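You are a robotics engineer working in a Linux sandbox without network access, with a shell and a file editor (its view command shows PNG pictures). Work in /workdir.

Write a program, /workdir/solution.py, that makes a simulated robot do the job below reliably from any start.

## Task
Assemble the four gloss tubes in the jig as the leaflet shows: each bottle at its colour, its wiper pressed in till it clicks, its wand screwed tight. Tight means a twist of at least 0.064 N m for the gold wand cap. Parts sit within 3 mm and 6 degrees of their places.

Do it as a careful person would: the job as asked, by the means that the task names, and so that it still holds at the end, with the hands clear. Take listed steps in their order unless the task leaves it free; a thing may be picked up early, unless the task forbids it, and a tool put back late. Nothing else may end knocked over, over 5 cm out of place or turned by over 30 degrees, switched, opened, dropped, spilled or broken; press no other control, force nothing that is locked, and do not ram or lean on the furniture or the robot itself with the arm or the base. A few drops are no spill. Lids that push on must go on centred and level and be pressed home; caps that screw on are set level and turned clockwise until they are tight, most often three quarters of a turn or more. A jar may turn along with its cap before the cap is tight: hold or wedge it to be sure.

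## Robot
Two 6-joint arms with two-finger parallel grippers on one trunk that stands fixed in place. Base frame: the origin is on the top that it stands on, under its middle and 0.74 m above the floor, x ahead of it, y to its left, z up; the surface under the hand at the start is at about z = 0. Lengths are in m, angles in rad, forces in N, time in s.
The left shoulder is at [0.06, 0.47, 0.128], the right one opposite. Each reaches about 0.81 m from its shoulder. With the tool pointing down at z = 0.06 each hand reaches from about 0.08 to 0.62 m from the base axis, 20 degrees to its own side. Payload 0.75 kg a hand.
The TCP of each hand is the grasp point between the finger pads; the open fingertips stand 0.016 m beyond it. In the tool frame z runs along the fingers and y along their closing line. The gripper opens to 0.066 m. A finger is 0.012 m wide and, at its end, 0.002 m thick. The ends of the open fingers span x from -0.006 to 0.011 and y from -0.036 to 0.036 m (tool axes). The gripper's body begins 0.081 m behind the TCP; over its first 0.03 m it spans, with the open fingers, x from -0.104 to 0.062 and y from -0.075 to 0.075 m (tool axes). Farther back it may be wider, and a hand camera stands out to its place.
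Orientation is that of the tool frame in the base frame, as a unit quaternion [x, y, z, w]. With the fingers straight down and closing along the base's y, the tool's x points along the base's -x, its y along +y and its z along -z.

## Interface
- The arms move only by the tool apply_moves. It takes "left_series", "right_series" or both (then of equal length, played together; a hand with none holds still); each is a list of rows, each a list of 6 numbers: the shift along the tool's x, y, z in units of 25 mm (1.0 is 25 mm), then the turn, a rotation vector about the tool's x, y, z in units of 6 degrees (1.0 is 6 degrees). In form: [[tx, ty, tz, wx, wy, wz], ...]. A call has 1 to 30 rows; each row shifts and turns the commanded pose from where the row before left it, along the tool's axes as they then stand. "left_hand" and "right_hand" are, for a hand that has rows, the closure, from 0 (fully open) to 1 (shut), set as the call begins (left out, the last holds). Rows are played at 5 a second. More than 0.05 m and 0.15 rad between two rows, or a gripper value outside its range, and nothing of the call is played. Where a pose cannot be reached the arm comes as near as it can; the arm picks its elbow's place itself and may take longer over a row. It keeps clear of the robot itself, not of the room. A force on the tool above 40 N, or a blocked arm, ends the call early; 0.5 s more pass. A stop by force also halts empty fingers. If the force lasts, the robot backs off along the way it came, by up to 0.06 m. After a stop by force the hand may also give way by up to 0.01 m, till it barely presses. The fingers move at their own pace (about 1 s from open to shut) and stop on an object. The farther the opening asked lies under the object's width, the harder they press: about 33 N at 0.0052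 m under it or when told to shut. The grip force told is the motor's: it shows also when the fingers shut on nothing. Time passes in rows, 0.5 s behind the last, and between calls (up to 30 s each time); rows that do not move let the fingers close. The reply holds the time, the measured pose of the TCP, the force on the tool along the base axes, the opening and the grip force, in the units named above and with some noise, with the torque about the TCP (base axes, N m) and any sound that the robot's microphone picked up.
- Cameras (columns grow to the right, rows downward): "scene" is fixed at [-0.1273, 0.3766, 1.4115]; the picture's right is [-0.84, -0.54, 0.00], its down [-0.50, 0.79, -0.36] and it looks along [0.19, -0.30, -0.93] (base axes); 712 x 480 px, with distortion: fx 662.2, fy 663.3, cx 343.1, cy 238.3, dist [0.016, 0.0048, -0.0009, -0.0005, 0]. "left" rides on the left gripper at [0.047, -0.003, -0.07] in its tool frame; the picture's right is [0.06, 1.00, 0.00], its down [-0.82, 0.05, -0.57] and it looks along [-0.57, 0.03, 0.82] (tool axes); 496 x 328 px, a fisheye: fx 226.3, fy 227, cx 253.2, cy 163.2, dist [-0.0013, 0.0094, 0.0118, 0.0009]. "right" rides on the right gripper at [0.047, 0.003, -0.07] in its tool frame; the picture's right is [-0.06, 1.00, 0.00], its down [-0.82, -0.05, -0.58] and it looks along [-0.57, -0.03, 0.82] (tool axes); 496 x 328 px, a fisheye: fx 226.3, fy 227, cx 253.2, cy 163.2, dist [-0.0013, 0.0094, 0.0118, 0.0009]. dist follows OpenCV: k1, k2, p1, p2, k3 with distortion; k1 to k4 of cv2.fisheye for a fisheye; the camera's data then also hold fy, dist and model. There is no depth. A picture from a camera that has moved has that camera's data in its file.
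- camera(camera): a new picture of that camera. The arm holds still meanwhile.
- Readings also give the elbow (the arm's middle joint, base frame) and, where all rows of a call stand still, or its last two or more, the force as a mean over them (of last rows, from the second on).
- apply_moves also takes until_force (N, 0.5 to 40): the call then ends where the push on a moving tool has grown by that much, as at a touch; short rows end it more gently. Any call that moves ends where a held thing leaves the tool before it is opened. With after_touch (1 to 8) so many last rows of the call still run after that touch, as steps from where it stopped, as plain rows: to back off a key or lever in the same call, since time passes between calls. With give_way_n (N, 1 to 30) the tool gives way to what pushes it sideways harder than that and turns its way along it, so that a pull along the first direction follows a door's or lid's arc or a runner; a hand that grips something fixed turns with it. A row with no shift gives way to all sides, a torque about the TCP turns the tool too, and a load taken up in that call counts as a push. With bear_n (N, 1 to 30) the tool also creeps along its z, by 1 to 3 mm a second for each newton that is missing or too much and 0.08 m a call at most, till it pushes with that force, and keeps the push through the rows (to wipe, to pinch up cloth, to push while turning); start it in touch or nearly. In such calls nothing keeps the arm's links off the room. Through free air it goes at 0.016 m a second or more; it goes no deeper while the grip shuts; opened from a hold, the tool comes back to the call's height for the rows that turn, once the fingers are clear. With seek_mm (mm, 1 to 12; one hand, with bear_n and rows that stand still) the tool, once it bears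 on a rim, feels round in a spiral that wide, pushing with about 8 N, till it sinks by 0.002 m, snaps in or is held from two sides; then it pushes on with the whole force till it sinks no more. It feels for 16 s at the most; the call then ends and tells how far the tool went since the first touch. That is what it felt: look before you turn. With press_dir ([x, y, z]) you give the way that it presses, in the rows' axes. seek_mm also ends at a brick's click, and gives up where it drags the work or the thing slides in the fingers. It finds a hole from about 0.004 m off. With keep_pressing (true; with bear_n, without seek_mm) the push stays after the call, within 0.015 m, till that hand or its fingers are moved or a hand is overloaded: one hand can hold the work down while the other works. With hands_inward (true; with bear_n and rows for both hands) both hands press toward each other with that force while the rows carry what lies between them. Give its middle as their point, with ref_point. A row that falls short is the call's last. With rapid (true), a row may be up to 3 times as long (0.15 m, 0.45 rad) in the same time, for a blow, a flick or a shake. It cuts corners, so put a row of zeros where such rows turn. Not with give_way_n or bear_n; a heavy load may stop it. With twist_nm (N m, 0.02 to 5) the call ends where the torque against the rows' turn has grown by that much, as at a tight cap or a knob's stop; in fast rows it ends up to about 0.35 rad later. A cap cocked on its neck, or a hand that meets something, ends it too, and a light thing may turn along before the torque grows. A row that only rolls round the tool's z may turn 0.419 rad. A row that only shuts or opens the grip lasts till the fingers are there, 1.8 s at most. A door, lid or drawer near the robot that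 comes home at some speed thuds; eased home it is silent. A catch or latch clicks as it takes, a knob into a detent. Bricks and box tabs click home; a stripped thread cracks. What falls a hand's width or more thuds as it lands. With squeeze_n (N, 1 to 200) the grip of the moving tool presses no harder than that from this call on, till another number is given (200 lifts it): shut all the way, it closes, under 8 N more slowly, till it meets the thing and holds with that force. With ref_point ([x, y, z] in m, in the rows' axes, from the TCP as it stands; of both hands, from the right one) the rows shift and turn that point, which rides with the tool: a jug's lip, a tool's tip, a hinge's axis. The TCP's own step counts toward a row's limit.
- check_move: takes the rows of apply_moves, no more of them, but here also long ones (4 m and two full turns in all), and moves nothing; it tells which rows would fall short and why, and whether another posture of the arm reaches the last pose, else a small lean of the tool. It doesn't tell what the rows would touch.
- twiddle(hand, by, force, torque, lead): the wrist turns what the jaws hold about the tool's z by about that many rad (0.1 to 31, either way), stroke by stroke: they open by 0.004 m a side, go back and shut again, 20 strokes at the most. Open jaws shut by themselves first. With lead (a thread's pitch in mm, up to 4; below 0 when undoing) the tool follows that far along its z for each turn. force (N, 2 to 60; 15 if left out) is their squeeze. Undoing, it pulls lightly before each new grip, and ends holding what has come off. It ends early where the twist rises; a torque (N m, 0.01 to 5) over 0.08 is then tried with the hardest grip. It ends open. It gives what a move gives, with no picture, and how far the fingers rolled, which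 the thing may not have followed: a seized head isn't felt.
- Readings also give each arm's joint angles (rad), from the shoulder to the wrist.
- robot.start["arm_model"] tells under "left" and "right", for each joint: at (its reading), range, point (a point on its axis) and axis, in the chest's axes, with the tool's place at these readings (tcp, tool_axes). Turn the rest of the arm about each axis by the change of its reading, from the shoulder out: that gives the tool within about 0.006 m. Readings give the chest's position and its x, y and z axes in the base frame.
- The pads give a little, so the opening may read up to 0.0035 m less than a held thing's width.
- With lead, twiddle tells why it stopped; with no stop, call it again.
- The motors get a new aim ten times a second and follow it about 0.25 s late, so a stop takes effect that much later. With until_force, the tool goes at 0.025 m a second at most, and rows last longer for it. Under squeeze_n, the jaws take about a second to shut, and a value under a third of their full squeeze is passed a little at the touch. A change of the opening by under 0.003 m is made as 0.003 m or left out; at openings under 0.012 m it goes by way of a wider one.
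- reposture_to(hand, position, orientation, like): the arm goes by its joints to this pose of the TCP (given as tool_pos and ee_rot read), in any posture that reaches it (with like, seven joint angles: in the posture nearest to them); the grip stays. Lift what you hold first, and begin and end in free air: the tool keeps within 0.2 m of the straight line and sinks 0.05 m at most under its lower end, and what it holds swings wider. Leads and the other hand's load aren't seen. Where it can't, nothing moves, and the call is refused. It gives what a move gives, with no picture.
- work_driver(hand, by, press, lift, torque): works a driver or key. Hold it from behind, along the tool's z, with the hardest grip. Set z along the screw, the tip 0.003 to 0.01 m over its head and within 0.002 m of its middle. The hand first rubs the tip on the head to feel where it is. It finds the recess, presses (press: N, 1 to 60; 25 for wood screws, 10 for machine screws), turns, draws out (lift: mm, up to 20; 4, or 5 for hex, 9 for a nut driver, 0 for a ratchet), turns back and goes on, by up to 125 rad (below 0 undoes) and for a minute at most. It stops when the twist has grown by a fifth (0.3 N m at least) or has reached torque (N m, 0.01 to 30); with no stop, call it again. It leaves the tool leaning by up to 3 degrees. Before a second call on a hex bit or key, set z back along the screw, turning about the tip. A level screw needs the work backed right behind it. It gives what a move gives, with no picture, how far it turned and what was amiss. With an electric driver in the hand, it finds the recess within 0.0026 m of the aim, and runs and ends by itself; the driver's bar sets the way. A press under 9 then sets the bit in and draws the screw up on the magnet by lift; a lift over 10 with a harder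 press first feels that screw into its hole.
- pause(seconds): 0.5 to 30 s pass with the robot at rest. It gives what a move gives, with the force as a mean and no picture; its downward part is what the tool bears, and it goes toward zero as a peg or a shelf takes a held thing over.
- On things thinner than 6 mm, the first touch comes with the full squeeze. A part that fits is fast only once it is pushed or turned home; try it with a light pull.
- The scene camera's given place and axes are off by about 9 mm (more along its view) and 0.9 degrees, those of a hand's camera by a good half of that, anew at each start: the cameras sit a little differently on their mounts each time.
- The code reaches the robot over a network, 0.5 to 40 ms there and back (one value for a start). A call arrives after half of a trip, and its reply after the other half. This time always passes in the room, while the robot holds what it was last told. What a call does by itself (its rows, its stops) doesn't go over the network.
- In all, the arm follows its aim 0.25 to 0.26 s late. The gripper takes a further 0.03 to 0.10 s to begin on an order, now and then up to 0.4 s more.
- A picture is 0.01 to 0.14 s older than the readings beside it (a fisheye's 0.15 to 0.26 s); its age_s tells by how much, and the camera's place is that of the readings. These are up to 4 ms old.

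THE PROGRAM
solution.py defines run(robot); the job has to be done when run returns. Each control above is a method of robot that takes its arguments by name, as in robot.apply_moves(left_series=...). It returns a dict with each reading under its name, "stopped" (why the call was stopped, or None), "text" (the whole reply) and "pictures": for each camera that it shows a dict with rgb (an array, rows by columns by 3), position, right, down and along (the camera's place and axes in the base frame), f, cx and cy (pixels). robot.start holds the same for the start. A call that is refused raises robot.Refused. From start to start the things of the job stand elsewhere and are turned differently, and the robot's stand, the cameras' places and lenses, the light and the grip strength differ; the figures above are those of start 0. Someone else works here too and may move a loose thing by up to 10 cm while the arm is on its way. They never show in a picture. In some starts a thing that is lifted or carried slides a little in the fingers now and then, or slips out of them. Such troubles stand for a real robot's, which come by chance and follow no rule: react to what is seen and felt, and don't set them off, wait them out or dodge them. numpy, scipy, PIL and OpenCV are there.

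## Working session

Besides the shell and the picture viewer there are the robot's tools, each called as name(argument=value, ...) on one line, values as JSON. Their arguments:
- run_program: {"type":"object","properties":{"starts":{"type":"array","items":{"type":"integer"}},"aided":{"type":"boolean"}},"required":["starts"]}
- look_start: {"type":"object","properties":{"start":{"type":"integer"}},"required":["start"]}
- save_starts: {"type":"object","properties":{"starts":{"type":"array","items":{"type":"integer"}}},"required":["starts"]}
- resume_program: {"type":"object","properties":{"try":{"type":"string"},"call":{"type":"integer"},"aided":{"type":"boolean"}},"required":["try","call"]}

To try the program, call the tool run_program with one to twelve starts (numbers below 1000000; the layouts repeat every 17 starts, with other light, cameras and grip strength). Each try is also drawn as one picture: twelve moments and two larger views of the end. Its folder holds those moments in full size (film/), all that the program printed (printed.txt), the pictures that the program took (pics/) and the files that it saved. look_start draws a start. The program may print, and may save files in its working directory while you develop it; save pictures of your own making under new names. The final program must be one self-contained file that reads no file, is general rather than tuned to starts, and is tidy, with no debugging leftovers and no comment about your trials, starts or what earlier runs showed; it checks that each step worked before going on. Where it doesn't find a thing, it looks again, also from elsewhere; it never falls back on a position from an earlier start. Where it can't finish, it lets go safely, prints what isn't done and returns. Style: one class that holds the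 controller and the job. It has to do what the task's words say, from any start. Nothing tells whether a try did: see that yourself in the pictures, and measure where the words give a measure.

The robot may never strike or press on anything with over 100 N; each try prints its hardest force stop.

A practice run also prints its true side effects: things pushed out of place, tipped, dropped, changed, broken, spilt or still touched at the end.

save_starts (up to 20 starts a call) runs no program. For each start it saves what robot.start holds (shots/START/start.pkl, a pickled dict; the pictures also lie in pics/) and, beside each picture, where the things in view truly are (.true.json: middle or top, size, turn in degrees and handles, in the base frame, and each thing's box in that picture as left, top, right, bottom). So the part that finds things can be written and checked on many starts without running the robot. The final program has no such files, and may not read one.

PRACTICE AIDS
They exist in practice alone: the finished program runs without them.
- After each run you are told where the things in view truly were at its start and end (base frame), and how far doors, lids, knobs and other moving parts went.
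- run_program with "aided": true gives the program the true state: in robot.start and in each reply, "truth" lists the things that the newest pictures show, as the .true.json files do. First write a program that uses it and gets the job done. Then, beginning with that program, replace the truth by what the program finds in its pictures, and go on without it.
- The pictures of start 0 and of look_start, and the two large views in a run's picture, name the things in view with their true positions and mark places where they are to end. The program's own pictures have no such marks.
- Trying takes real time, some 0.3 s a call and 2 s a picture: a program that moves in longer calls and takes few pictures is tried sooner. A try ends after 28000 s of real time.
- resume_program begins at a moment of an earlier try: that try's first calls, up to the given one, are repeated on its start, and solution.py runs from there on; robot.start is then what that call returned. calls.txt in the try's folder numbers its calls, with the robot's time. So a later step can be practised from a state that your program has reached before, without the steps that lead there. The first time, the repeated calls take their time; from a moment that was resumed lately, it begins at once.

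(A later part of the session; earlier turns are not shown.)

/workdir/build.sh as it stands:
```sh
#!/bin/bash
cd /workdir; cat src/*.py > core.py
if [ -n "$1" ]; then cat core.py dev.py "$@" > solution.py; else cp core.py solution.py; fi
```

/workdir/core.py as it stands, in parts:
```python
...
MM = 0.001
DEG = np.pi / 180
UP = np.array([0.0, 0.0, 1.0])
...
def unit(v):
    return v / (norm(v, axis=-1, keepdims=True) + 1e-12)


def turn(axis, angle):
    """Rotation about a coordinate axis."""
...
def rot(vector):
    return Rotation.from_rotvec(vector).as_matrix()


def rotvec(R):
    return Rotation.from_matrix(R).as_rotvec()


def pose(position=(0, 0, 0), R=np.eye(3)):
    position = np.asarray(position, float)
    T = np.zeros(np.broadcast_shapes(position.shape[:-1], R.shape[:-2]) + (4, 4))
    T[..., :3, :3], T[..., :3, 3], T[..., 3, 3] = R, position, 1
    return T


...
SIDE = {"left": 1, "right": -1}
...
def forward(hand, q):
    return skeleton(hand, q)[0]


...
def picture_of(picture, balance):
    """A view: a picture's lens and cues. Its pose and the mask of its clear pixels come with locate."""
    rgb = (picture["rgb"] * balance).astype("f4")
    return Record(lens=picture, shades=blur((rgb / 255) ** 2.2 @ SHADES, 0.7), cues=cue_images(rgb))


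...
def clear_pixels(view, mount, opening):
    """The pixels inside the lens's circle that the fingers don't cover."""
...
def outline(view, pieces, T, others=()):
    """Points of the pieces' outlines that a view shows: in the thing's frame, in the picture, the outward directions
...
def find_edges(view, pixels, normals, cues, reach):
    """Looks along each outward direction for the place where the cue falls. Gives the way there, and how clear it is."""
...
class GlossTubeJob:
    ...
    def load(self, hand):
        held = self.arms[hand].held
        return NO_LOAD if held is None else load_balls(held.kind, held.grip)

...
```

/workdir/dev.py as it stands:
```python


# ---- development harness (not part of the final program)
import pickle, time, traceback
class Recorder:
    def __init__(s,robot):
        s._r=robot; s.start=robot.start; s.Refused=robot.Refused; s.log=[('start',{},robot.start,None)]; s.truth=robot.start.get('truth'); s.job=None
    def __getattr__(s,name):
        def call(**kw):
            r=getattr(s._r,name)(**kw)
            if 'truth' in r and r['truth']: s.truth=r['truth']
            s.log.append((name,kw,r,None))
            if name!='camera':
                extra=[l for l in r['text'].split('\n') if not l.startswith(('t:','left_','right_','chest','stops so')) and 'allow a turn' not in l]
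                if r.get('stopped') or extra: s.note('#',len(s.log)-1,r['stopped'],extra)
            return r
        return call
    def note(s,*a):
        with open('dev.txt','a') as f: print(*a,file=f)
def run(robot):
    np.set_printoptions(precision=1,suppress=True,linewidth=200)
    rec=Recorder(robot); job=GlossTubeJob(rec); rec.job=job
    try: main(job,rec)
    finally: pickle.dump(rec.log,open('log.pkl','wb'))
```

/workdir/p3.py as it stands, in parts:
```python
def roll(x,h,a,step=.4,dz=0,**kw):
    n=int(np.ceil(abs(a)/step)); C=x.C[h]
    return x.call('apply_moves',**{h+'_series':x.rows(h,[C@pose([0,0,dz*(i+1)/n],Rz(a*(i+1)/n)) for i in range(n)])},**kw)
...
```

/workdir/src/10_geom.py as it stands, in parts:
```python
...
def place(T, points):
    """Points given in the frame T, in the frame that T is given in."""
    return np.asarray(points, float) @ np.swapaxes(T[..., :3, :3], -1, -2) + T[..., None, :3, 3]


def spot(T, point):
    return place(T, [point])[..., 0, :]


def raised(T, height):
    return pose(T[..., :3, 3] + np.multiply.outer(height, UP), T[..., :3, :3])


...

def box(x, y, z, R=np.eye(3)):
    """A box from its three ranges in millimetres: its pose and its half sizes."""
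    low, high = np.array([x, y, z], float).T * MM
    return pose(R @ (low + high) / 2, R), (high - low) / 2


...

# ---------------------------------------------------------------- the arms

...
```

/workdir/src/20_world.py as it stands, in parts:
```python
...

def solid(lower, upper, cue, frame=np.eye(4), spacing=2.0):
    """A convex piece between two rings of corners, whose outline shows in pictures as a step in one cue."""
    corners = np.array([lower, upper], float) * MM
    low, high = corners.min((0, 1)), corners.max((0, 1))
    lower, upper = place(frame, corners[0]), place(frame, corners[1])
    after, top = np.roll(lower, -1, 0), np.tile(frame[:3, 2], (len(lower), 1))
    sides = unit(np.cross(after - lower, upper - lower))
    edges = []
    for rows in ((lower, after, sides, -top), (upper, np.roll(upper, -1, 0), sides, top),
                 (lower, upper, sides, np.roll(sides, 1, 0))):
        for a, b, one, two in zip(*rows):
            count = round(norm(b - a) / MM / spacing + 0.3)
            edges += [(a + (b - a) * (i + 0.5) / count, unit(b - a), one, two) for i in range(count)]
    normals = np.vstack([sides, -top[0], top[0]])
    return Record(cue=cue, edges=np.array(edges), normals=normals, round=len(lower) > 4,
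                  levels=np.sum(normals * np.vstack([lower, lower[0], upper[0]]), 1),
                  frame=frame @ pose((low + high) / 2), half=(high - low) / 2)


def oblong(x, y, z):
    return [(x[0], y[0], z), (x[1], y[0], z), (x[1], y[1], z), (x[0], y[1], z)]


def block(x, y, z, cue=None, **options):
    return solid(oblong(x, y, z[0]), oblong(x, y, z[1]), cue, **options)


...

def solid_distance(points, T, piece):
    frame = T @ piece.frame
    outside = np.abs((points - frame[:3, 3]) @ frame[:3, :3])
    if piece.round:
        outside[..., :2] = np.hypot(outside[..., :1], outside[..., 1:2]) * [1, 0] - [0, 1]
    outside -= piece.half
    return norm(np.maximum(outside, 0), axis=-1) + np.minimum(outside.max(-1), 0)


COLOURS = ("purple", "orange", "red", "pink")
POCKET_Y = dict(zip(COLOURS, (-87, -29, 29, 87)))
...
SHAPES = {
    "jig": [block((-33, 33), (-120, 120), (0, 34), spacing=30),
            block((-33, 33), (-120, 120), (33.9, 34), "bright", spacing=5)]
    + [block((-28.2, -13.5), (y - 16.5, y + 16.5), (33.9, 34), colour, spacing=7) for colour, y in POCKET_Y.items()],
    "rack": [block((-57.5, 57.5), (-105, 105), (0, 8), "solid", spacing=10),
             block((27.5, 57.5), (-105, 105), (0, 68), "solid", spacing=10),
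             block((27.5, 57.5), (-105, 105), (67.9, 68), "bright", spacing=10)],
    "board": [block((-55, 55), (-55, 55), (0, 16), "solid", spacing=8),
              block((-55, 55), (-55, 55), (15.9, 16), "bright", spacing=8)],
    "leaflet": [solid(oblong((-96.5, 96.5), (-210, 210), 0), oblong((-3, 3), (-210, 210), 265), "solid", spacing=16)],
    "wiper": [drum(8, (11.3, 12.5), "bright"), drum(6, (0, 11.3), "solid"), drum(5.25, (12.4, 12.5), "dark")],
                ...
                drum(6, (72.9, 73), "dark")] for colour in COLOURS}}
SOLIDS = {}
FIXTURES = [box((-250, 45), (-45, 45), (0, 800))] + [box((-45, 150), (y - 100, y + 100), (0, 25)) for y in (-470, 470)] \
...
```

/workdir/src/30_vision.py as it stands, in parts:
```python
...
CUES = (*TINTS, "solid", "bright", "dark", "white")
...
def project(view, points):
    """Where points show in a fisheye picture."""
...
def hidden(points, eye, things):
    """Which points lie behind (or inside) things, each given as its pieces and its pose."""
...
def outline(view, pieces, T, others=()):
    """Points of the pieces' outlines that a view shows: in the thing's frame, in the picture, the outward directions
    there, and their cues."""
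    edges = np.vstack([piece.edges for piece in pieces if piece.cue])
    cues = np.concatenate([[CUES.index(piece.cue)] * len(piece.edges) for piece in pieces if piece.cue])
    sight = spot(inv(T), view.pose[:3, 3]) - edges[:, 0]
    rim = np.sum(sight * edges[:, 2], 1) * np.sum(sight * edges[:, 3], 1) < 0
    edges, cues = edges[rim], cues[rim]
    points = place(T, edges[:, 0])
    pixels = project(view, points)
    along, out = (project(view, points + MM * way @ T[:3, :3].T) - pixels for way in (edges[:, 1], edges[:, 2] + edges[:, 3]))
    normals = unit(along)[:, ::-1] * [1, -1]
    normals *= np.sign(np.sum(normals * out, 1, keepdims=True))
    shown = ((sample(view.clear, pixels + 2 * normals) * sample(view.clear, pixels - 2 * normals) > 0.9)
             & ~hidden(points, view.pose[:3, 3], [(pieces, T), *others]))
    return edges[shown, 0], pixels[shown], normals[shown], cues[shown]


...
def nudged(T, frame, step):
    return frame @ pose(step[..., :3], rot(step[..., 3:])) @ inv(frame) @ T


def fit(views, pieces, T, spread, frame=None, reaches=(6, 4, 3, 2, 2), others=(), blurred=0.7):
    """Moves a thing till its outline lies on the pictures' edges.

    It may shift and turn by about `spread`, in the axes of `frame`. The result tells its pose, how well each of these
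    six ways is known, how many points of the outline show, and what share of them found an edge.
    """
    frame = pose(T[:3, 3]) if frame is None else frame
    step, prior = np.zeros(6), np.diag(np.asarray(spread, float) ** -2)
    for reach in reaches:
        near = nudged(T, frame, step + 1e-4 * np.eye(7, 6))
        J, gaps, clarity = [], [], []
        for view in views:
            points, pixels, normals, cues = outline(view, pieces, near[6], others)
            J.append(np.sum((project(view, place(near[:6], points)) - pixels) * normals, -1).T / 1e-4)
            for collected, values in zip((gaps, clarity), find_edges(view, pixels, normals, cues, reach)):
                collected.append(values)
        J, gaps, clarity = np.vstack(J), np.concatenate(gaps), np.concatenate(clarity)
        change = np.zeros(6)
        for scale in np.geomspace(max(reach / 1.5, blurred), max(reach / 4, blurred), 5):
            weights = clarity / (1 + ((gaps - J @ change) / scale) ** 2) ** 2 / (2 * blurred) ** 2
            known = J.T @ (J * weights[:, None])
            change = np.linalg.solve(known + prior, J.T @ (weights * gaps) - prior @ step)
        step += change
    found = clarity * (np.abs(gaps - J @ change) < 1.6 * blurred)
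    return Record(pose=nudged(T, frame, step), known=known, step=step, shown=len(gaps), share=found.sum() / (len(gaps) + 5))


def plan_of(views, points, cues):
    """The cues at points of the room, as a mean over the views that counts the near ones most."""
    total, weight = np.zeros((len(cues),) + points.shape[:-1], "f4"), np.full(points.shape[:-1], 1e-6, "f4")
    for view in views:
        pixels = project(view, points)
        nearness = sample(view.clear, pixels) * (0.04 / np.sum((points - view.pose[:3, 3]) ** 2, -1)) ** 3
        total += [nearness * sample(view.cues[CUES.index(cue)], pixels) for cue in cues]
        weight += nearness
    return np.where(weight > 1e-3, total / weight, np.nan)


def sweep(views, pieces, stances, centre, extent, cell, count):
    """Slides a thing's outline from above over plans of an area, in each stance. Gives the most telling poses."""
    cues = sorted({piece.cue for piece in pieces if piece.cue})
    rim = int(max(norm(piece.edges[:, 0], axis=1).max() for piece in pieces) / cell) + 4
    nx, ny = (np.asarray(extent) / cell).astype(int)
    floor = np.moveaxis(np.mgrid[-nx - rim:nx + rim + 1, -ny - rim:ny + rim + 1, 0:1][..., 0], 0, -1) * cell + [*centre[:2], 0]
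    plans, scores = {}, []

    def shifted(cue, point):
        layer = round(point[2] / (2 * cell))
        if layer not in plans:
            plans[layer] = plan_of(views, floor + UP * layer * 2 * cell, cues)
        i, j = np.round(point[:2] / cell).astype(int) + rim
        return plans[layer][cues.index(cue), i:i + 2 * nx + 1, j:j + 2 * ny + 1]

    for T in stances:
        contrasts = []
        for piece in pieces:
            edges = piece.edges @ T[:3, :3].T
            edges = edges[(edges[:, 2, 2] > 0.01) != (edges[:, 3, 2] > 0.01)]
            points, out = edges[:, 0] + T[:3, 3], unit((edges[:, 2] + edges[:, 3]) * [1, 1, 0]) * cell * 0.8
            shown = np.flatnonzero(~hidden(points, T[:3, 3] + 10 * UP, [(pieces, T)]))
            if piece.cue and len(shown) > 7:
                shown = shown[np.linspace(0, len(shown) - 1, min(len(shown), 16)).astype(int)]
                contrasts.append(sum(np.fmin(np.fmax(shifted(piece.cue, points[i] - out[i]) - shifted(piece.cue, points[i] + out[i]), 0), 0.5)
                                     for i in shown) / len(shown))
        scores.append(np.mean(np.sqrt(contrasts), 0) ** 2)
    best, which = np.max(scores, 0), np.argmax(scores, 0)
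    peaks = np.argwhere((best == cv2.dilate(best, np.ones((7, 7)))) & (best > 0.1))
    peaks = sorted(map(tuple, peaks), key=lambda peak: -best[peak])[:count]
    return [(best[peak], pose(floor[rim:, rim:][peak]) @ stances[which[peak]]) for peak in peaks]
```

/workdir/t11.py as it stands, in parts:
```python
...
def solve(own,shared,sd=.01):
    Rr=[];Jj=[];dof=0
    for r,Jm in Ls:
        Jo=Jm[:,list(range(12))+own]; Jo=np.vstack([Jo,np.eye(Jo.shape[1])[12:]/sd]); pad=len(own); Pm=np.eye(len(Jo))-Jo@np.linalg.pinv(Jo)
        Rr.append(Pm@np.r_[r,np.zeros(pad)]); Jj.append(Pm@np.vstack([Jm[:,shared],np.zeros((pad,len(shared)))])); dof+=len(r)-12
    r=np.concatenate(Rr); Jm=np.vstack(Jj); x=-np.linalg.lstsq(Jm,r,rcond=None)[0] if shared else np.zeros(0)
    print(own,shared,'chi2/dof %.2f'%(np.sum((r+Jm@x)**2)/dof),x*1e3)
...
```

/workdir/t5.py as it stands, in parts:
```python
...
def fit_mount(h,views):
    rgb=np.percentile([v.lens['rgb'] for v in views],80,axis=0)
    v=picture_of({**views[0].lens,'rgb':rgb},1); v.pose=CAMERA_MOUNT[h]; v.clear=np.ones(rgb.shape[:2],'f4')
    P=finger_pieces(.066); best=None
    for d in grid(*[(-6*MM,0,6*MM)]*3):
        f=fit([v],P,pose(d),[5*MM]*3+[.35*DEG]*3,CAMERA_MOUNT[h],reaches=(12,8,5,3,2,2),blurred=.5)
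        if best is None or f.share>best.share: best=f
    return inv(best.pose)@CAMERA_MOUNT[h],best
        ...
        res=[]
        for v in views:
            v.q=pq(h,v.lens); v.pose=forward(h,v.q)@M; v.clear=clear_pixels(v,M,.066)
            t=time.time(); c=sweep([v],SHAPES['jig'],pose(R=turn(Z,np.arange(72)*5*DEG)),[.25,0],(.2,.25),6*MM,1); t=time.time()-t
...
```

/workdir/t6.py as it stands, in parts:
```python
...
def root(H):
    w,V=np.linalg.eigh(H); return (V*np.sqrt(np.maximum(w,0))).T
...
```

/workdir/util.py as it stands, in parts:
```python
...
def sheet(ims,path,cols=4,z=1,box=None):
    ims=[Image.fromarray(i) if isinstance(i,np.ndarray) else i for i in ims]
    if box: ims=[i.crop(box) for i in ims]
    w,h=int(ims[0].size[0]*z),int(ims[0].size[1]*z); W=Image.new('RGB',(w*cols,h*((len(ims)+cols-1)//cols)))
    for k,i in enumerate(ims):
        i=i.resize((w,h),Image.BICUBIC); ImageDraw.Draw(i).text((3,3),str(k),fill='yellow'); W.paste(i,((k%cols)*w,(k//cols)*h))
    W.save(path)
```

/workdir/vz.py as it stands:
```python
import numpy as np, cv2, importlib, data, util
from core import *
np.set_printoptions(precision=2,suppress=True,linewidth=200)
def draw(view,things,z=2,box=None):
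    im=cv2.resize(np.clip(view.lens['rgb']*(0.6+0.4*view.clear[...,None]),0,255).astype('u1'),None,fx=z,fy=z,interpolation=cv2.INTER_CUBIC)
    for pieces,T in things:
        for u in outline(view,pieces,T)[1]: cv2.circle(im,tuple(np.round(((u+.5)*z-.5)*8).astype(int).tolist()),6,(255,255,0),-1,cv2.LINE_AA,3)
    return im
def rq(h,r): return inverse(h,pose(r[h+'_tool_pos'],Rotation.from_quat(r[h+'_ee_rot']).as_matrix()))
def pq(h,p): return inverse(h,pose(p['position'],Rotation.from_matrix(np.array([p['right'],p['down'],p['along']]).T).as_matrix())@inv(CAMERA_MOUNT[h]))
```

```bash
cd /workdir
sed -i 's/for v in views:\n            v.q=pq/XX/' t5.py && python - <<'E'
s=open('t5.py').read()
s=s.replace("        for v in views:\n            v.q=pq(h,v.lens)","        for v,r in zip(views,[x[2] for x in V if x[0]==h]):\n            v.q=rq(h,r)")
open('t5.py','w').write(s)
E
export OMP_NUM_THREADS=1; (python t5.py 17 18 19 20 21 22 23 24 25 > viz/o1.txt & python t5.py 26 27 28 29 30 31 32 33 > viz/o2.txt; wait); python t11.py | sed -n '1,2p;4p;6p';  python t6.py | cut -c1-75
cat >> vz.py <<'E'
import pickle
def calibrated(s,truthjig=True):
    from t6 import root
    C=pickle.load(open(f'viz/cal{s}.pkl','rb')); st,V,T=data.load(s); Jt=[t for t in T if 'jig' in t['name']][0]; J=pose([*Jt['centre'][:2],0]); views=[]
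    A,_=pickle.load(open(f'viz/bun{s}.pkl','rb'))
    for h in SIDE:
        M,ff,b,L=C[h]; O=[(q,P,f,root(inv(inv(f.known+np.eye(6))+np.diag(np.array([.3*MM]*3+[.06*DEG]*3)**2)))) for q,P,f in L if f and f.share>.7 and f.shown>100]
        def res(x):
            r=[]
            for q,P,f,W in O:
                T=P@inv(forward(h,q+x[:6])@M@pose(x[6:9],rot(x[9:12])))@J; r.append(W@np.r_[T[:3,3]-f.pose[:3,3],rotvec(T[:3,:3]@f.pose[:3,:3].T)])
            return np.concatenate(r+[x[:6]/np.array([.02,.02,.02,.06,.03,.06]),root(ff.known+np.diag(np.array([5*MM]*3+[.35*DEG]*3)**-2))@x[6:12]])
        if truthjig: x=least_squares(res,np.zeros(12),x_scale=.01,loss='soft_l1').x; off,M=x[:6],M@pose(x[6:9],rot(x[9:12]))
        else: off,M=A[h]
        for (hh,p,r,t) in [v for v in V if v[0]==h]:
            v=picture_of(p,b); v.pose=forward(h,rq(h,r)+off)@M; v.clear=clear_pixels(v,M,.066); v.hand=h; views.append(v)
    return views,T
def tpose(T,key):
    t=[t for t in T if key in t['name']][0]; return pose([*t['centre'][:2],0],turn(Z,(t['yaw']+90)*DEG))
E
python - <<'E'
from vz import *
views,T=calibrated(20)
th=[(SHAPES['rack'],tpose(T,'rack')),(SHAPES['board'],tpose(T,'board')),(SHAPES['leaflet'],tpose(T,'leaflet'))]
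util.sheet([draw(views[i],th,1.5) for i in (5,6,18,19)],'viz/a.png',cols=2)
E
```

```text
mount mean [ 0.67  0.5  -2.41]
[] [] chi2/dof 3.18 []
[] [18, 19, 20, 21, 22, 23] chi2/dof 2.60 [-1.75 -1.09 -2.   -1.25 -1.08 -0.47]
[] [30, 31, 32] chi2/dof 3.16 [ 0.3   0.2  -0.55]
17 18 cost 72 [ 2.46 -0.02] -0.03 res [0.45 0.33 0.53 0.17 0.34 0.22] dm [ 
18 19 cost 78 [-1.01  3.91] 0.72 res [0.42 0.31 0.4  0.3  0.27 0.22] dm [ 0
19 17 cost 55 [0.54 1.91] 0.2 res [0.48 0.47 0.6  0.14 0.42 0.22] dm [ 0.13
20 20 cost 82 [-0.43 -1.37] -0.09 res [0.6  0.6  0.66 0.13 0.25 0.31] dm [ 
21 17 cost 29 [-2.47  3.43] 1.21 res [0.52 0.25 0.34 0.21 0.88 0.13] dm [ 0
22 16 cost 30 [-5.35  1.78] 0.87 res [0.5  0.35 0.41 0.25 0.67 0.13] dm [-0
23 17 cost 46 [2.03 1.05] 0.24 res [0.52 0.21 0.52 0.23 0.41 0.19] dm [ 0.0
24 18 cost 54 [ 3.31 -0.46] 0.34 res [0.42 0.59 0.46 0.3  0.36 0.22] dm [ 0
25 20 cost 62 [-6.6  -1.49] 0.18 res [0.53 0.47 0.48 0.27 0.6  0.19] dm [ 0
26 16 cost 26 [ 3.8  -0.18] -0.09 res [0.23 0.25 0.36 0.27 0.41 0.09] dm [ 
27 17 cost 46 [5.86 0.95] 0.71 res [0.53 0.41 0.32 0.15 0.6  0.16] dm [ 0.2
28 15 cost 38 [3.26 0.44] 0.3 res [0.51 0.28 0.51 0.16 0.54 0.15] dm [-0.09
29 16 cost 42 [-3.24  0.22] 0.63 res [0.48 0.33 0.42 0.21 0.23 0.14] dm [ 0
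30 16 cost 42 [-0.75 -0.58] -0.02 res [0.33 0.29 0.31 0.21 0.32 0.25] dm [0
31 16 cost 42 [-4.38 -0.66] 0.95 res [0.79 0.61 0.41 0.27 0.43 0.24] dm [ 0
32 16 cost 31 [ 4.37 -0.68] -0.6 res [0.38 0.3  0.5  0.25 0.31 0.15] dm [ 0
33 18 cost 52 [ 2.73 -0.53] 0.52 res [0.54 0.58 0.46 0.21 0.43 0.2 ] dm [ 0
```

View /workdir/viz/a.png

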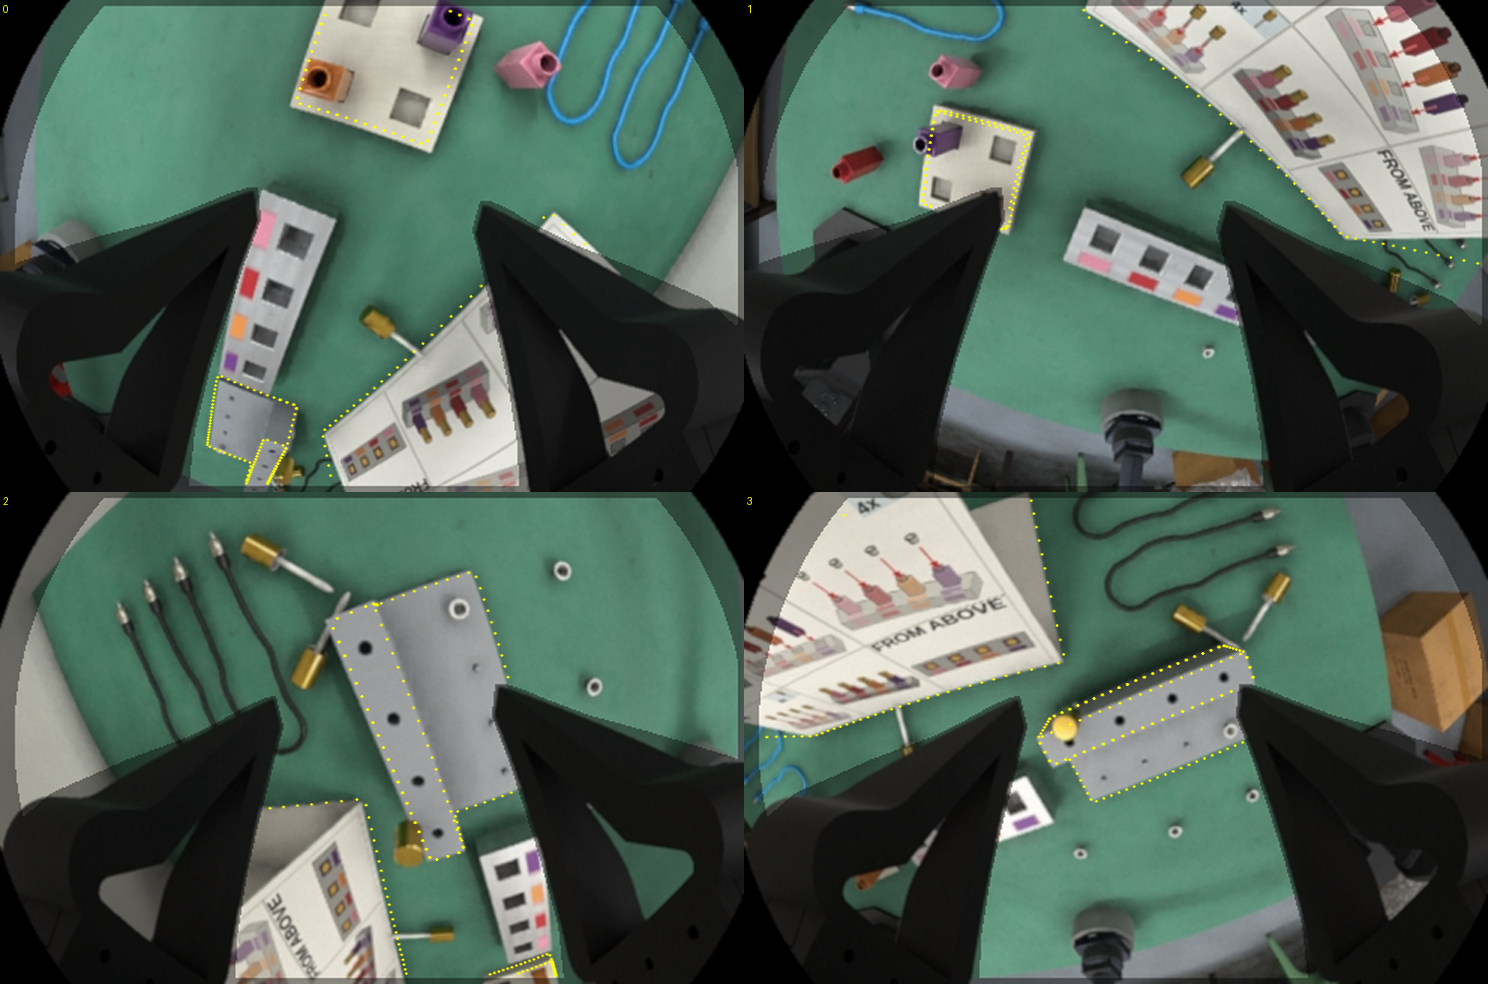

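```bash
cd /workdir && sed -i 's/(-55, 55), (-55, 55)/(-60, 60), (-60, 60)/g' src/20_world.py && ./build.sh && python - <<'E'
from vz import *
D=[calibrated(s) for s in (20,22,27)]
def sc(f,t,b,z0=0):
    P=[solid(oblong((f,b),(-210,210),z0),oblong((t-1,t+1),(-210,210),265),'bright',spacing=16)]; n=0
    for views,T in D:
        for v in views[5:13]+views[18:]:
            pts,px,nr,cu=outline(v,P,tpose(T,'leaflet')); g,c=find_edges(v,px,nr,cu,4); n+=(c*np.exp(-g*g/2)).sum()
    return round(n)
print([(t,sc(-94,t,96)) for t in range(0,100,8)])
print([(f,sc(f,40,96)) for f in range(-98,-88,1)])
print([(b,sc(-94,40,b)) for b in range(60,110,5)])
views,T=D[0]
P=[solid(oblong((-94,96),(-210,210),0),oblong((39,41),(-210,210),265),'bright',spacing=16)]
util.sheet([draw(views[i],[(P,tpose(T,'leaflet'))],1) for i in (0,1,11,13,18,24)],'viz/a.png',cols=3)
E
```

```text
[(0, 586), (8, 590), (16, 595), (24, 604), (32, 619), (40, 631), (48, 635), (56, 625), (64, 602), (72, 563), (80, 551), (88, 548), (96, 545)]
[(-98, 247), (-97, 334), (-96, 445), (-95, 554), (-94, 631), (-93, 648), (-92, 600), (-91, 505), (-90, 400), (-89, 308)]
[(60, 633), (65, 631), (70, 633), (75, 632), (80, 631), (85, 631), (90, 632), (95, 631), (100, 630), (105, 632)]
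```

View /workdir/viz/a.png

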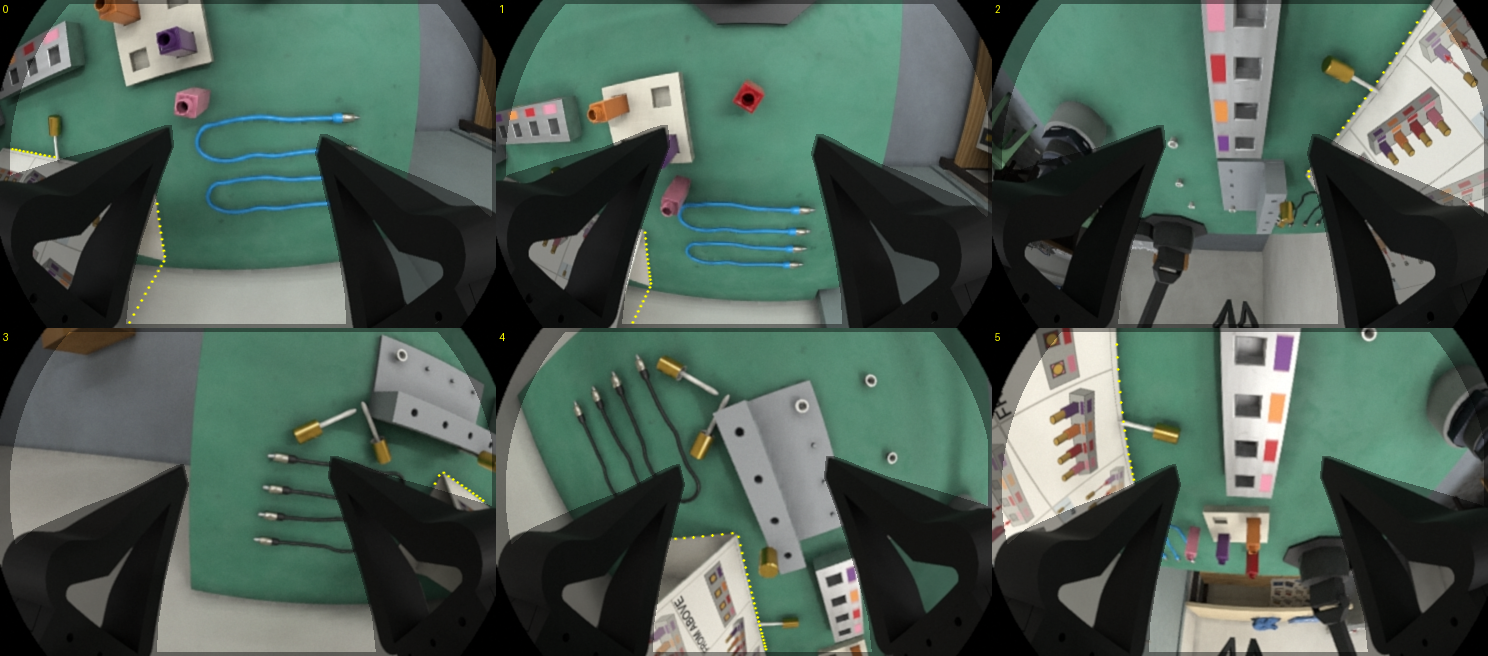

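```bash
cd /workdir && python - <<'E'
s=open('src/20_world.py').read()
a=s.index('def solid_distance'); b=s.index('COLOURS =')
s=s[:a]+'''def solid_distance(points, T, piece):
    local = (points - T[:3, 3]) @ T[:3, :3]
    if piece.round:
        outside = np.stack([np.hypot(local[..., 0], local[..., 1]), np.abs(local[..., 2] - piece.middle[2])], -1) - piece.half[1:]
    else:
        outside = local @ piece.normals.T - piece.levels
    return norm(np.maximum(outside, 0), axis=-1) + np.minimum(outside.max(-1), 0)


'''+s[b:]
s=s.replace("def solid(lower, upper, cue, frame=np.eye(4), spacing=2.0):","def solid(lower, upper, cue=None, spacing=2.0):")
s=s.replace('''    corners = np.array([lower, upper], float) * MM
    low, high = corners.min((0, 1)), corners.max((0, 1))
    lower, upper = place(frame, corners[0]), place(frame, corners[1])
    after, top = np.roll(lower, -1, 0), np.tile(frame[:3, 2], (len(lower), 1))''','''    lower, upper = corners = np.array([lower, upper], float) * MM
    low, high = corners.min((0, 1)), corners.max((0, 1))
    after, top = np.roll(lower, -1, 0), np.tile(UP, (len(lower), 1))''')
s=s.replace("count = round(norm(b - a) / MM / spacing + 0.3)","count = round(norm(b - a) / MM / spacing + 0.3) if cue else 0")
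s=s.replace("edges=np.array(edges),","edges=np.reshape(edges, (-1, 4, 3)),")
s=s.replace("frame=frame @ pose((low + high) / 2), half","middle=(low + high) / 2, half")
s=s.replace('(0, 34), spacing=30)','(0, 34))')
s=s.replace('''[solid(oblong((-96.5, 96.5), (-210, 210), 0), oblong((-3, 3), (-210, 210), 265), "solid", spacing=16)]''','''[solid(oblong((-94, 96), (-210, 210), 0), oblong((42, 48), (-210, 210), 265), "bright", spacing=16)]''')
a=s.index('SOLIDS = {}')
s=s[:a]+'''FURNITURE = ("jig", "rack", "board", "leaflet")
LEVELS = {"rack": (8, 68), "board": (6, 16), "jig": (34,)}  # the heights at which things may rest on them
FIXTURES = [block((-250, 45), (-45, 45), (0, 800))]  # the mast and the arms' feet
FIXTURES += [block(x, (y - half, y + half), (0, top)) for y in (-470, 470)
             for x, half, top in (((-45, 150), 100, 25), ((-5, 125), 65, 110))]
UNSEEN = [block((-300, 800), (-700, 700), (0, 105)), block((400, 800), (-250, 350), (0, 200)),
          block((440, 800), (-250, 350), (0, 270))]  # where things may be before they have been seen
NO_LOAD = np.zeros((0, 4))


def yaws(step, end=360):
    return pose(R=turn(Z, np.arange(0, end, step) * DEG))


def resting(kind):
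    """The ways in which a thing can rest at height 0 with its main piece over the origin, each in all its turns."""
    def stance(tilt, height, turns):
        R = turn(Y, tilt * DEG)
        return turns @ pose(height * MM * UP - R @ SHAPES[kind][0].middle * [1, 1, 0], R)

    if kind == "wiper":
        return [stance(0, 0, yaws(360)), stance(100, 7.9 + 2.05, yaws(20)), stance(180, 12.5, yaws(360))]
    if kind == "wand":
        return [stance(90, 11, yaws(6)), stance(0, 0, yaws(360))]
    if kind in COLOURS:
        return [stance(0, 0, yaws(15, 90)), stance(90, 12, yaws(10))]
    return [stance(0, 0, yaws(4, 90 if kind == "board" else 360))]


def middle(kind, T):
    return spot(T, SHAPES[kind][0].middle)
'''
s=s.replace("stance(100, 7.9 + 2.05, yaws(20))","stance(80, 5.9, yaws(20))")
open('src/20_world.py','w').write(s)
s=open('src/10_geom.py').read()
a=s.index('def box('); b=s.index('# ---------------------------------------------------------------- the arms')
s=s[:a]+s[b:]
open('src/10_geom.py','w').write(s)
s=open('src/30_vision.py').read()
s=s.replace("rim = int(max(norm(piece.edges[:, 0], axis=1).max() for piece in pieces) / cell) + 4","rim = int(max(np.abs(place(stances, piece.edges[:, 0])[..., :2]).max(initial=0) for piece in pieces) / cell) + 4")
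s=s.replace('''    edges = np.vstack([piece.edges for piece in pieces if piece.cue])
    cues = np.concatenate([[CUES.index(piece.cue)] * len(piece.edges) for piece in pieces if piece.cue])''','''    edges = np.vstack([piece.edges for piece in pieces])
    cues = np.concatenate([[CUES.index(piece.cue)] * len(piece.edges) for piece in pieces if piece.cue])''').replace("if piece.cue and len(shown) > 7:","if len(shown) > 7:")
open('src/30_vision.py','w').write(s)
E
./build.sh; cat > t12.py <<'E'
from vz import *
import sys,time
AREA=([.22,0],(.32,.58))
def best_views(views,kind,T,others,n=5):
    w=[len(outline(v,SHAPES[kind],T,others)[0])/norm(v.pose[:3,3]-T[:3,3])**2 for v in views]
    return [views[i] for i in np.argsort(w)[::-1][:n] if w[i]>0]
def search(views,kind,things,count):
    found=[]; others=[(SHAPES[k],T) for k,T in things.items()]; big=kind in FURNITURE
    areas=[(0,*AREA)]+([] if big else [(z*MM,T[:3,3],np.abs(T[:2,:2])@SHAPES[k][0].half[:2]+.01) for k,T in things.items() for z in LEVELS.get(k,())])
    for z,c,e in areas:
        for si,st in enumerate(resting(kind)):
            st=raised(st,z)
            if min(spot(st[0],p.middle)[2] for p in SHAPES[kind])<0: continue
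            for sc,T in sweep(views,SHAPES[kind],st,c,e,(6 if big else 2)*MM,count if z==0 else 4):
                V=best_views(views,kind,T,others)
                if not V: continue
                sp=[10*MM,10*MM,1*MM,.5*DEG,.5*DEG,5*DEG] if big else [4*MM,4*MM,2*MM,5*DEG,5*DEG,10*DEG]
                f=fit(V,SHAPES[kind],T,sp,pose(middle(kind,T)),reaches=(8,5,3,2) if big else (4,3,2),others=others,blurred=.9); f.sc=sc; f.z=z; f.si=si; found.append(f)
    return sorted(found,key=lambda f:-f.share)
if __name__=='__main__':
  for s in map(int,sys.argv[1:]):
    views,T=calibrated(s); things={'jig':tpose(T,'jig')}; o=[]
    for k in FURNITURE[1:]:
        t=time.time(); F=search(views,k,things,4); f=F[0]; things[k]=f.pose; Tt=tpose(T,k)
        o+=[k,np.round((f.pose-Tt)[:3,3]*1e3,1),round(rotvec(f.pose[:3,:3]@Tt[:3,:3].T)[2]/DEG,1),' '.join(f'{f.sc:.2f}/{f.share:.2f}' for f in F[:2]),round(time.time()-t)]
    print(s,*o)
E
export OMP_NUM_THREADS=1; (python t12.py 17 18 19 20 21 22 23 24 25 > viz/o1.txt & python t12.py 26 27 28 29 30 31 32 33 > viz/o2.txt; wait); cat viz/o1.txt viz/o2.txt
```

```text
17 rack [-0.6 -0.2  0.4] -0.0 0.31/0.65 0.24/0.37 1 board [ 3.8 -0.5  0.4] -0.1 0.43/0.64 0.32/0.50 0 leaflet [-87.1 -99.9  -0.1] -37.6 0.22/0.20 0.26/0.09 1
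18 rack [-0.9  1.   0.8] -0.2 0.31/0.59 0.20/0.31 1 board [-2.  -0.5  0.3] 0.9 0.48/0.68 0.29/0.45 0 leaflet [-1.   1.5  1.5] 0.3 0.24/0.76 0.26/0.13 1
19 rack [ 2.1  0.4 -0.2] 0.6 0.27/0.62 0.25/0.37 1 board [0.2 0.2 0.2] 90.0 0.44/0.78 0.30/0.51 0 leaflet [-161.3  -27.8    0.1] -153.7 0.22/0.17 0.23/0.15 1
20 rack [ 1.2  0.2 -1.7] 0.6 0.28/0.56 0.23/0.36 1 board [1.2 0.5 0.2] -0.1 0.45/0.76 0.30/0.50 0 leaflet [-204.1  -59.3   -0.2] 10.3 0.24/0.26 0.22/0.22 2
21 rack [0.9 2.6 0.6] 0.5 0.27/0.47 0.22/0.31 1 board [-2.6  2.4 -1.7] 0.4 0.45/0.62 0.28/0.40 0 leaflet [0.8 3.2 1. ] -179.2 0.25/0.67 0.24/0.30 1
22 rack [ 0.7  0.9 -0.2] -0.2 0.32/0.71 0.22/0.52 1 board [-2.2  5.9 -0.6] 0.4 0.43/0.46 0.32/0.40 1 leaflet [-0.1  8.2  1.3] -179.9 0.24/0.52 0.24/0.21 2
23 rack [0.3 0.4 0.5] 0.2 0.28/0.58 0.25/0.40 1 board [0.6 0.5 0.9] 0.2 0.48/0.88 0.26/0.50 0 leaflet [2.1 1.6 1.4] -179.7 0.25/0.56 0.26/0.19 2
24 rack [ 0.8  1.6 -0.5] 0.7 0.30/0.56 0.20/0.32 1 board [-0.3 -0.6  0.3] -0.2 0.38/0.79 0.29/0.35 0 leaflet [-191.1 -120.     0. ] 177.4 0.24/0.22 0.22/0.14 1
25 rack [-1.6 -2.1 -0.2] -0.2 0.31/0.57 0.19/0.33 1 board [-2.8  0.7 -1.3] 0.3 0.46/0.72 0.34/0.47 0 leaflet [  1.9 -18.2   1.4] -179.8 0.24/0.56 0.24/0.52 1
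26 rack [-1.2 -0.3 -1. ] 0.3 0.32/0.62 0.26/0.30 1 board [ 0.4 -0.5  1.4] -0.4 0.49/0.86 0.35/0.55 0 leaflet [ 2.4 -1.4  0.6] 179.8 0.34/0.50 0.27/0.21 1
27 rack [ 0.1  0.1 -0.1] 0.1 0.33/0.45 0.19/0.27 1 board [1.1 0.4 0. ] 0.0 0.45/0.64 0.27/0.36 0 leaflet [-181.8 -144.7   -0.2] 169.1 0.22/0.15 0.22/0.12 1
28 rack [ 0.  -0.1 -0.3] 0.3 0.31/0.65 0.20/0.34 1 board [-0.9 -0.4 -0.2] 0.5 0.46/0.79 0.36/0.67 0 leaflet [ 0.9 -0.3  0.9] -180.0 0.31/0.58 0.24/0.29 2
29 rack [0.3 0.4 0.7] 0.4 0.31/0.57 0.23/0.38 1 board [-0.7  2.3 -1.4] 0.3 0.48/0.64 0.34/0.56 0 leaflet [2.1 0.5 0.9] -180.0 0.24/0.49 0.25/0.18 1
30 rack [ 0.7 -0.1 -0.4] 0.3 0.30/0.62 0.21/0.43 1 board [-1.2  1.7 -0.5] 0.3 0.45/0.63 0.34/0.45 0 leaflet [3.4 0.8 0.5] -179.5 0.25/0.38 0.29/0.34 1
31 rack [1.5 0.3 0.5] 0.2 0.27/0.57 0.20/0.34 1 board [-1.2  1.2  0.2] 0.4 0.46/0.63 0.34/0.40 0 leaflet [-218.3 -109.2    0.1] 175.8 0.24/0.26 0.24/0.25 2
32 rack [ 0.4 -0.2  0.1] 0.0 0.31/0.65 0.21/0.48 1 board [0.4 0.9 0.6] -0.5 0.43/0.58 0.34/0.44 0 leaflet [-217.8  -97.8    0.1] 176.5 0.29/0.51 0.26/0.39 1
33 rack [3.9 0.6 0. ] 0.6 0.27/0.61 0.23/0.37 1 board [0.2 0.3 0.6] 90.6 0.47/0.94 0.27/0.46 0 leaflet [-1.5 -0.6  1.1] -0.2 0.26/0.83 0.26/0.30 2
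```

```bash
cd /workdir && python - <<'E'
s=open('src/30_vision.py').read()
a=s.index('def fit('); b=s.index('def plan_of')
s=s[:a]+'''def fit(views, pieces, T, spread, frame=None, reaches=(6, 4, 3, 2, 2), others=(), sway=0.01):
    """Moves a thing till its outline lies on the pictures' edges.

    It may shift and turn by about `spread`, in the axes of `frame`, and each picture may shift by `sway` pixels.
    The result tells the pose, how well it is known, how many points of the outline show, and what share found an edge.
    """
    frame = pose(T[:3, 3]) if frame is None else frame
    prior = np.diag(np.r_[spread, [sway] * 2 * len(views)] ** -2.0)
    step = np.zeros(len(prior))
    for reach in reaches:
        near = nudged(T, frame, step[:6] + 1e-4 * np.eye(7, 6))
        rows = []
        for view, shift in zip(views, np.eye(len(prior))[6:].reshape(len(views), 2, -1)):
            points, pixels, normals, cues = outline(view, pieces, near[6], others)
            J = normals @ shift
            J[:, :6] = np.sum((project(view, place(near[:6], points)) - pixels) * normals, -1).T / 1e-4
            rows.append((J, *find_edges(view, pixels + shift @ step, normals, cues, reach)))
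        J, gaps, clarity = map(np.concatenate, zip(*rows))
        change = np.zeros(len(prior))
        for scale in np.geomspace(reach / 1.5, max(reach / 4, 0.7), 5):
            weights = 0.5 * clarity / (1 + ((gaps - J @ change) / scale) ** 2) ** 2
            known = J.T @ (J * weights[:, None])
            change = np.linalg.solve(known + prior, J.T @ (weights * gaps) - prior @ step)
        step += change
    found = clarity * (np.abs(gaps - J @ change) < 1.1)
    return Record(pose=nudged(T, frame, step[:6]), known=known[:6, :6], shown=len(gaps), share=found.sum() / (len(gaps) + 5))


'''+s[b:]
a=s.index('    for T in stances:\n        contrasts'); b=s.index('    best, which')
s=s[:a]+'''    for T in stances:
        contrasts, filled = [], []
        for piece in pieces:
            edges = piece.edges @ T[:3, :3].T
            edges = edges[(edges[:, 2, 2] > 0.01) != (edges[:, 3, 2] > 0.01)]
            edges = edges[~hidden(edges[:, 0] + T[:3, 3], T[:3, 3] + 10 * UP, [(pieces, T)])]
            if len(edges) > 7:
                edges = edges[np.linspace(0, len(edges) - 1, min(len(edges), 16)).astype(int)]
                points, outward = edges[:, 0] + T[:3, 3], unit((edges[:, 2] + edges[:, 3]) * [1, 1, 0]) * cell * 0.8
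                falls = [shifted(piece.cue, point - out) - shifted(piece.cue, point + out) for point, out in zip(points, outward)]
                contrasts.append(np.fmin(np.fmax(falls, 0), 0.5).mean(0))
                filled += [np.fmin(shifted("solid", 0.7 * point + 0.3 * points.mean(0)), 1) for point in points[::2]]
        scores.append(np.mean(np.sqrt(contrasts), 0) ** 2 * np.mean(filled, 0) ** 2)
'''+s[b:]
s=s.replace("cues = sorted({piece.cue for piece in pieces if piece.cue})",'cues = sorted({"solid", *(piece.cue for piece in pieces if piece.cue)})').replace("(best > 0.1))","(best > 0.05))")
open('src/30_vision.py','w').write(s)
s=open('src/20_world.py').read()
s=s.replace('''    return [stance(0, 0, yaws(4, 90 if kind == "board" else 360))]''','''    return [stance(0, 0, {"board": yaws(4, 90), "leaflet": yaws(3, 60, -60)}.get(kind, yaws(4)))]''').replace("def yaws(step, end=360):\n    return pose(R=turn(Z, np.arange(0, end, step) * DEG))","def yaws(step, end=360, begin=0):\n    return pose(R=turn(Z, np.arange(begin, end, step) * DEG))")
s=s.replace('265), "bright", spacing=16)]','265), "solid", spacing=16)]')
open('src/20_world.py','w').write(s)
E
sed -i 's/blurred=.9/sway=1/' t12.py; sed -i 's/,blurred=.5//' t5.py; sed -i 's/AREA=(\[.22,0\],(.32,.58))/AREA=([.28,0],(.38,.58))/' t12.py
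./build.sh;  export OMP_NUM_THREADS=1; (python t12.py 17 18 19 20 21 22 23 24 25 > viz/o1.txt & python t12.py 26 27 28 29 30 31 32 33 > viz/o2.txt; wait); cat viz/o1.txt viz/o2.txt
```

```text
17 rack [-0.8  0.1 -0.3] -0.1 0.27/0.63 0.21/0.36 1 board [ 2.9 -0.6  0.1] -0.0 0.42/0.88 0.31/0.59 0 leaflet [-0.8 -0.2  0.9] -0.7 0.17/0.74 0.16/0.19 2
18 rack [0.1 1.3 0.9] -0.2 0.28/0.63 0.18/0.36 1 board [-1.3  0.1  0.1] 0.7 0.47/0.88 0.27/0.59 0 leaflet [-0.5  2.4  1. ] 0.3 0.18/0.69 0.15/0.11 2
19 rack [2.5 0.5 0.4] -0.1 0.25/0.57 0.23/0.39 1 board [0.5 0.6 0. ] 89.9 0.43/0.84 0.29/0.54 0 leaflet [0.  2.  1.1] 0.1 0.15/0.76 0.15/0.16 2
20 rack [ 1.9 -0.2 -0.7] 0.1 0.26/0.56 0.21/0.38 1 board [ 0.7  0.5 -0.2] -0.1 0.44/0.89 0.29/0.51 0 leaflet [-0.   0.8  0.7] -0.4 0.16/0.71 0.13/0.17 2
21 rack [ 3.   1.7 -0.4] 0.2 0.25/0.55 0.20/0.37 1 board [-2.3  1.6 -1. ] 0.3 0.44/0.92 0.27/0.51 0 leaflet [-1.3  2.3  1.1] 0.6 0.17/0.77 0.15/0.14 2
22 rack [ 0.7  0.5 -0.1] -0.1 0.31/0.69 0.16/0.28 1 board [-4.4  2.6 -0.2] 0.3 0.43/0.85 0.31/0.53 0 leaflet [-0.5  0.6  1.1] 0.0 0.16/0.72 0.17/0.13 2
23 rack [1.2 0.9 0.6] -0.1 0.26/0.57 0.23/0.43 1 board [0.4 0.5 0.4] 0.2 0.48/0.88 0.25/0.50 0 leaflet [ 0.5 -0.3  1.2] 0.1 0.15/0.73 0.15/0.18 2
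24 rack [ 1.8  1.9 -0.3] 0.0 0.28/0.61 0.13/0.16 1 board [ 0.  -0.1  0.2] -0.0 0.38/0.86 0.31/0.53 0 leaflet [-1.1  0.9  1. ] 0.0 0.18/0.75 0.13/0.53 2
25 rack [-1.5 -0.9 -0.3] -0.2 0.29/0.60 0.14/0.17 1 board [-2.2  0.1 -0.8] 0.4 0.46/0.86 0.32/0.53 0 leaflet [-1.9  1.7  0.8] 0.3 0.15/0.72 0.16/0.16 2
26 rack [-0.1 -0.3 -0.8] 0.4 0.29/0.66 0.23/0.39 1 board [ 0.6 -0.7 -0.1] -0.2 0.48/0.90 0.33/0.56 0 leaflet [-0.7 -0.8  1. ] -0.3 0.23/0.64 0.19/0.46 2
27 rack [ 2.9  1.9 -0.3] 0.1 0.30/0.63 0.13/0.30 1 board [ 0.2  0.4 -0.8] 0.1 0.45/0.84 0.27/0.56 0 leaflet [-0.9 -1.1  0.5] 0.1 0.14/0.75 0.17/0.73 2
28 rack [ 0.7  0.4 -0.6] 0.3 0.28/0.66 0.18/0.39 1 board [-0.7 -0.2 -0.9] 0.4 0.46/0.83 0.34/0.65 0 leaflet [-1.1 -0.3  1. ] -0.1 0.21/0.78 0.16/0.47 2
29 rack [0.7 0.6 0.1] 0.2 0.30/0.56 0.22/0.38 1 board [-1.9  1.2 -0.5] 0.2 0.47/0.91 0.33/0.60 0 leaflet [-1.9  1.1  1.2] -0.1 0.18/0.86 0.16/0.13 2
30 rack [ 1.3  0.  -0.9] 0.2 0.28/0.58 0.12/0.28 1 board [-1.5  0.1  0.1] 0.2 0.44/0.85 0.32/0.45 0 leaflet [ 0.  -1.9  0.3] 0.3 0.18/0.81 0.16/0.57 2
31 rack [ 0.3  0.1 -0.5] 0.2 0.25/0.60 0.19/0.34 1 board [-2.8  2.5 -0.2] 0.5 0.45/0.85 0.33/0.60 0 leaflet [2.2 1.9 0.3] -0.0 0.18/0.64 0.14/0.16 2
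32 rack [ 0.7  0.2 -0.4] 0.0 0.30/0.66 0.12/0.32 1 board [2.3 0.4 0.4] -0.4 0.42/0.84 0.31/0.51 1 leaflet [ 2.  -2.2  0.2] -0.1 0.17/0.79 0.13/0.12 2
33 rack [4.2 0.7 0.1] 0.0 0.25/0.62 0.22/0.45 1 board [0.3 0.1 0. ] 90.5 0.46/0.94 0.26/0.49 0 leaflet [-0.9 -0.2  0.7] -0.1 0.21/0.74 0.17/0.72 2
```

```bash
cd /workdir && cat > t13.py <<'E'
from t12 import *
KEY={'wand':'wand cap','wiper':'wiper',**{c:c+' gloss' for c in COLOURS}}
def centre(kind,T): return spot(T,[0,0,{'wand':-.0125,'wiper':.00625}.get(kind,.0365)])
for s in map(int,sys.argv[1:]):
    views,T=calibrated(s); things={k:tpose(T,k) for k in FURNITURE}; o=[]
    for k in (*COLOURS,'wiper','wand'):
        t=time.time(); F=search(views,k,things,3 if k in COLOURS else 10); tr=[x for x in T if KEY[k] in x['name']]; keep=[]
        for f in F:
            if all(norm(middle(k,f.pose)-middle(k,g.pose))>.013 for g in keep): keep.append(f)
        o.append('\n   '+k if k not in COLOURS else '|')
        for f in keep[:len(tr)+(1 if k in COLOURS else 2)]:
            e=[centre(k,f.pose)-x['centre'] for x in tr]; i=np.argmin(norm(e,axis=1)); tilt=np.degrees(np.arccos(f.pose[2,2]))
            o.append(f'{f.sc:.2f}/{f.share:.2f}'+(f'({norm(e[i][:2])*1e3:.0f},{e[i][2]*1e3:.0f},t{tilt-tr[i]["tilt"]:.0f})' if norm(e[i])<.015 else 'X'))
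        if k not in COLOURS: o.append(f'[{len(tr)}] {time.time()-t:.0f}s')
    print(s,*o,flush=True)
E
export OMP_NUM_THREADS=1; (python t13.py 17 18 19 20 21 22 23 24 25 > viz/o1.txt & python t13.py 26 27 28 29 30 31 32 33 > viz/o2.txt; wait); cat viz/o1.txt viz/o2.txt | sed 's/0\././g'
```

```text
Still running in the background as job /tmp/bash_jobs.1000/1482d3d76fd9 (pid 3140).
```

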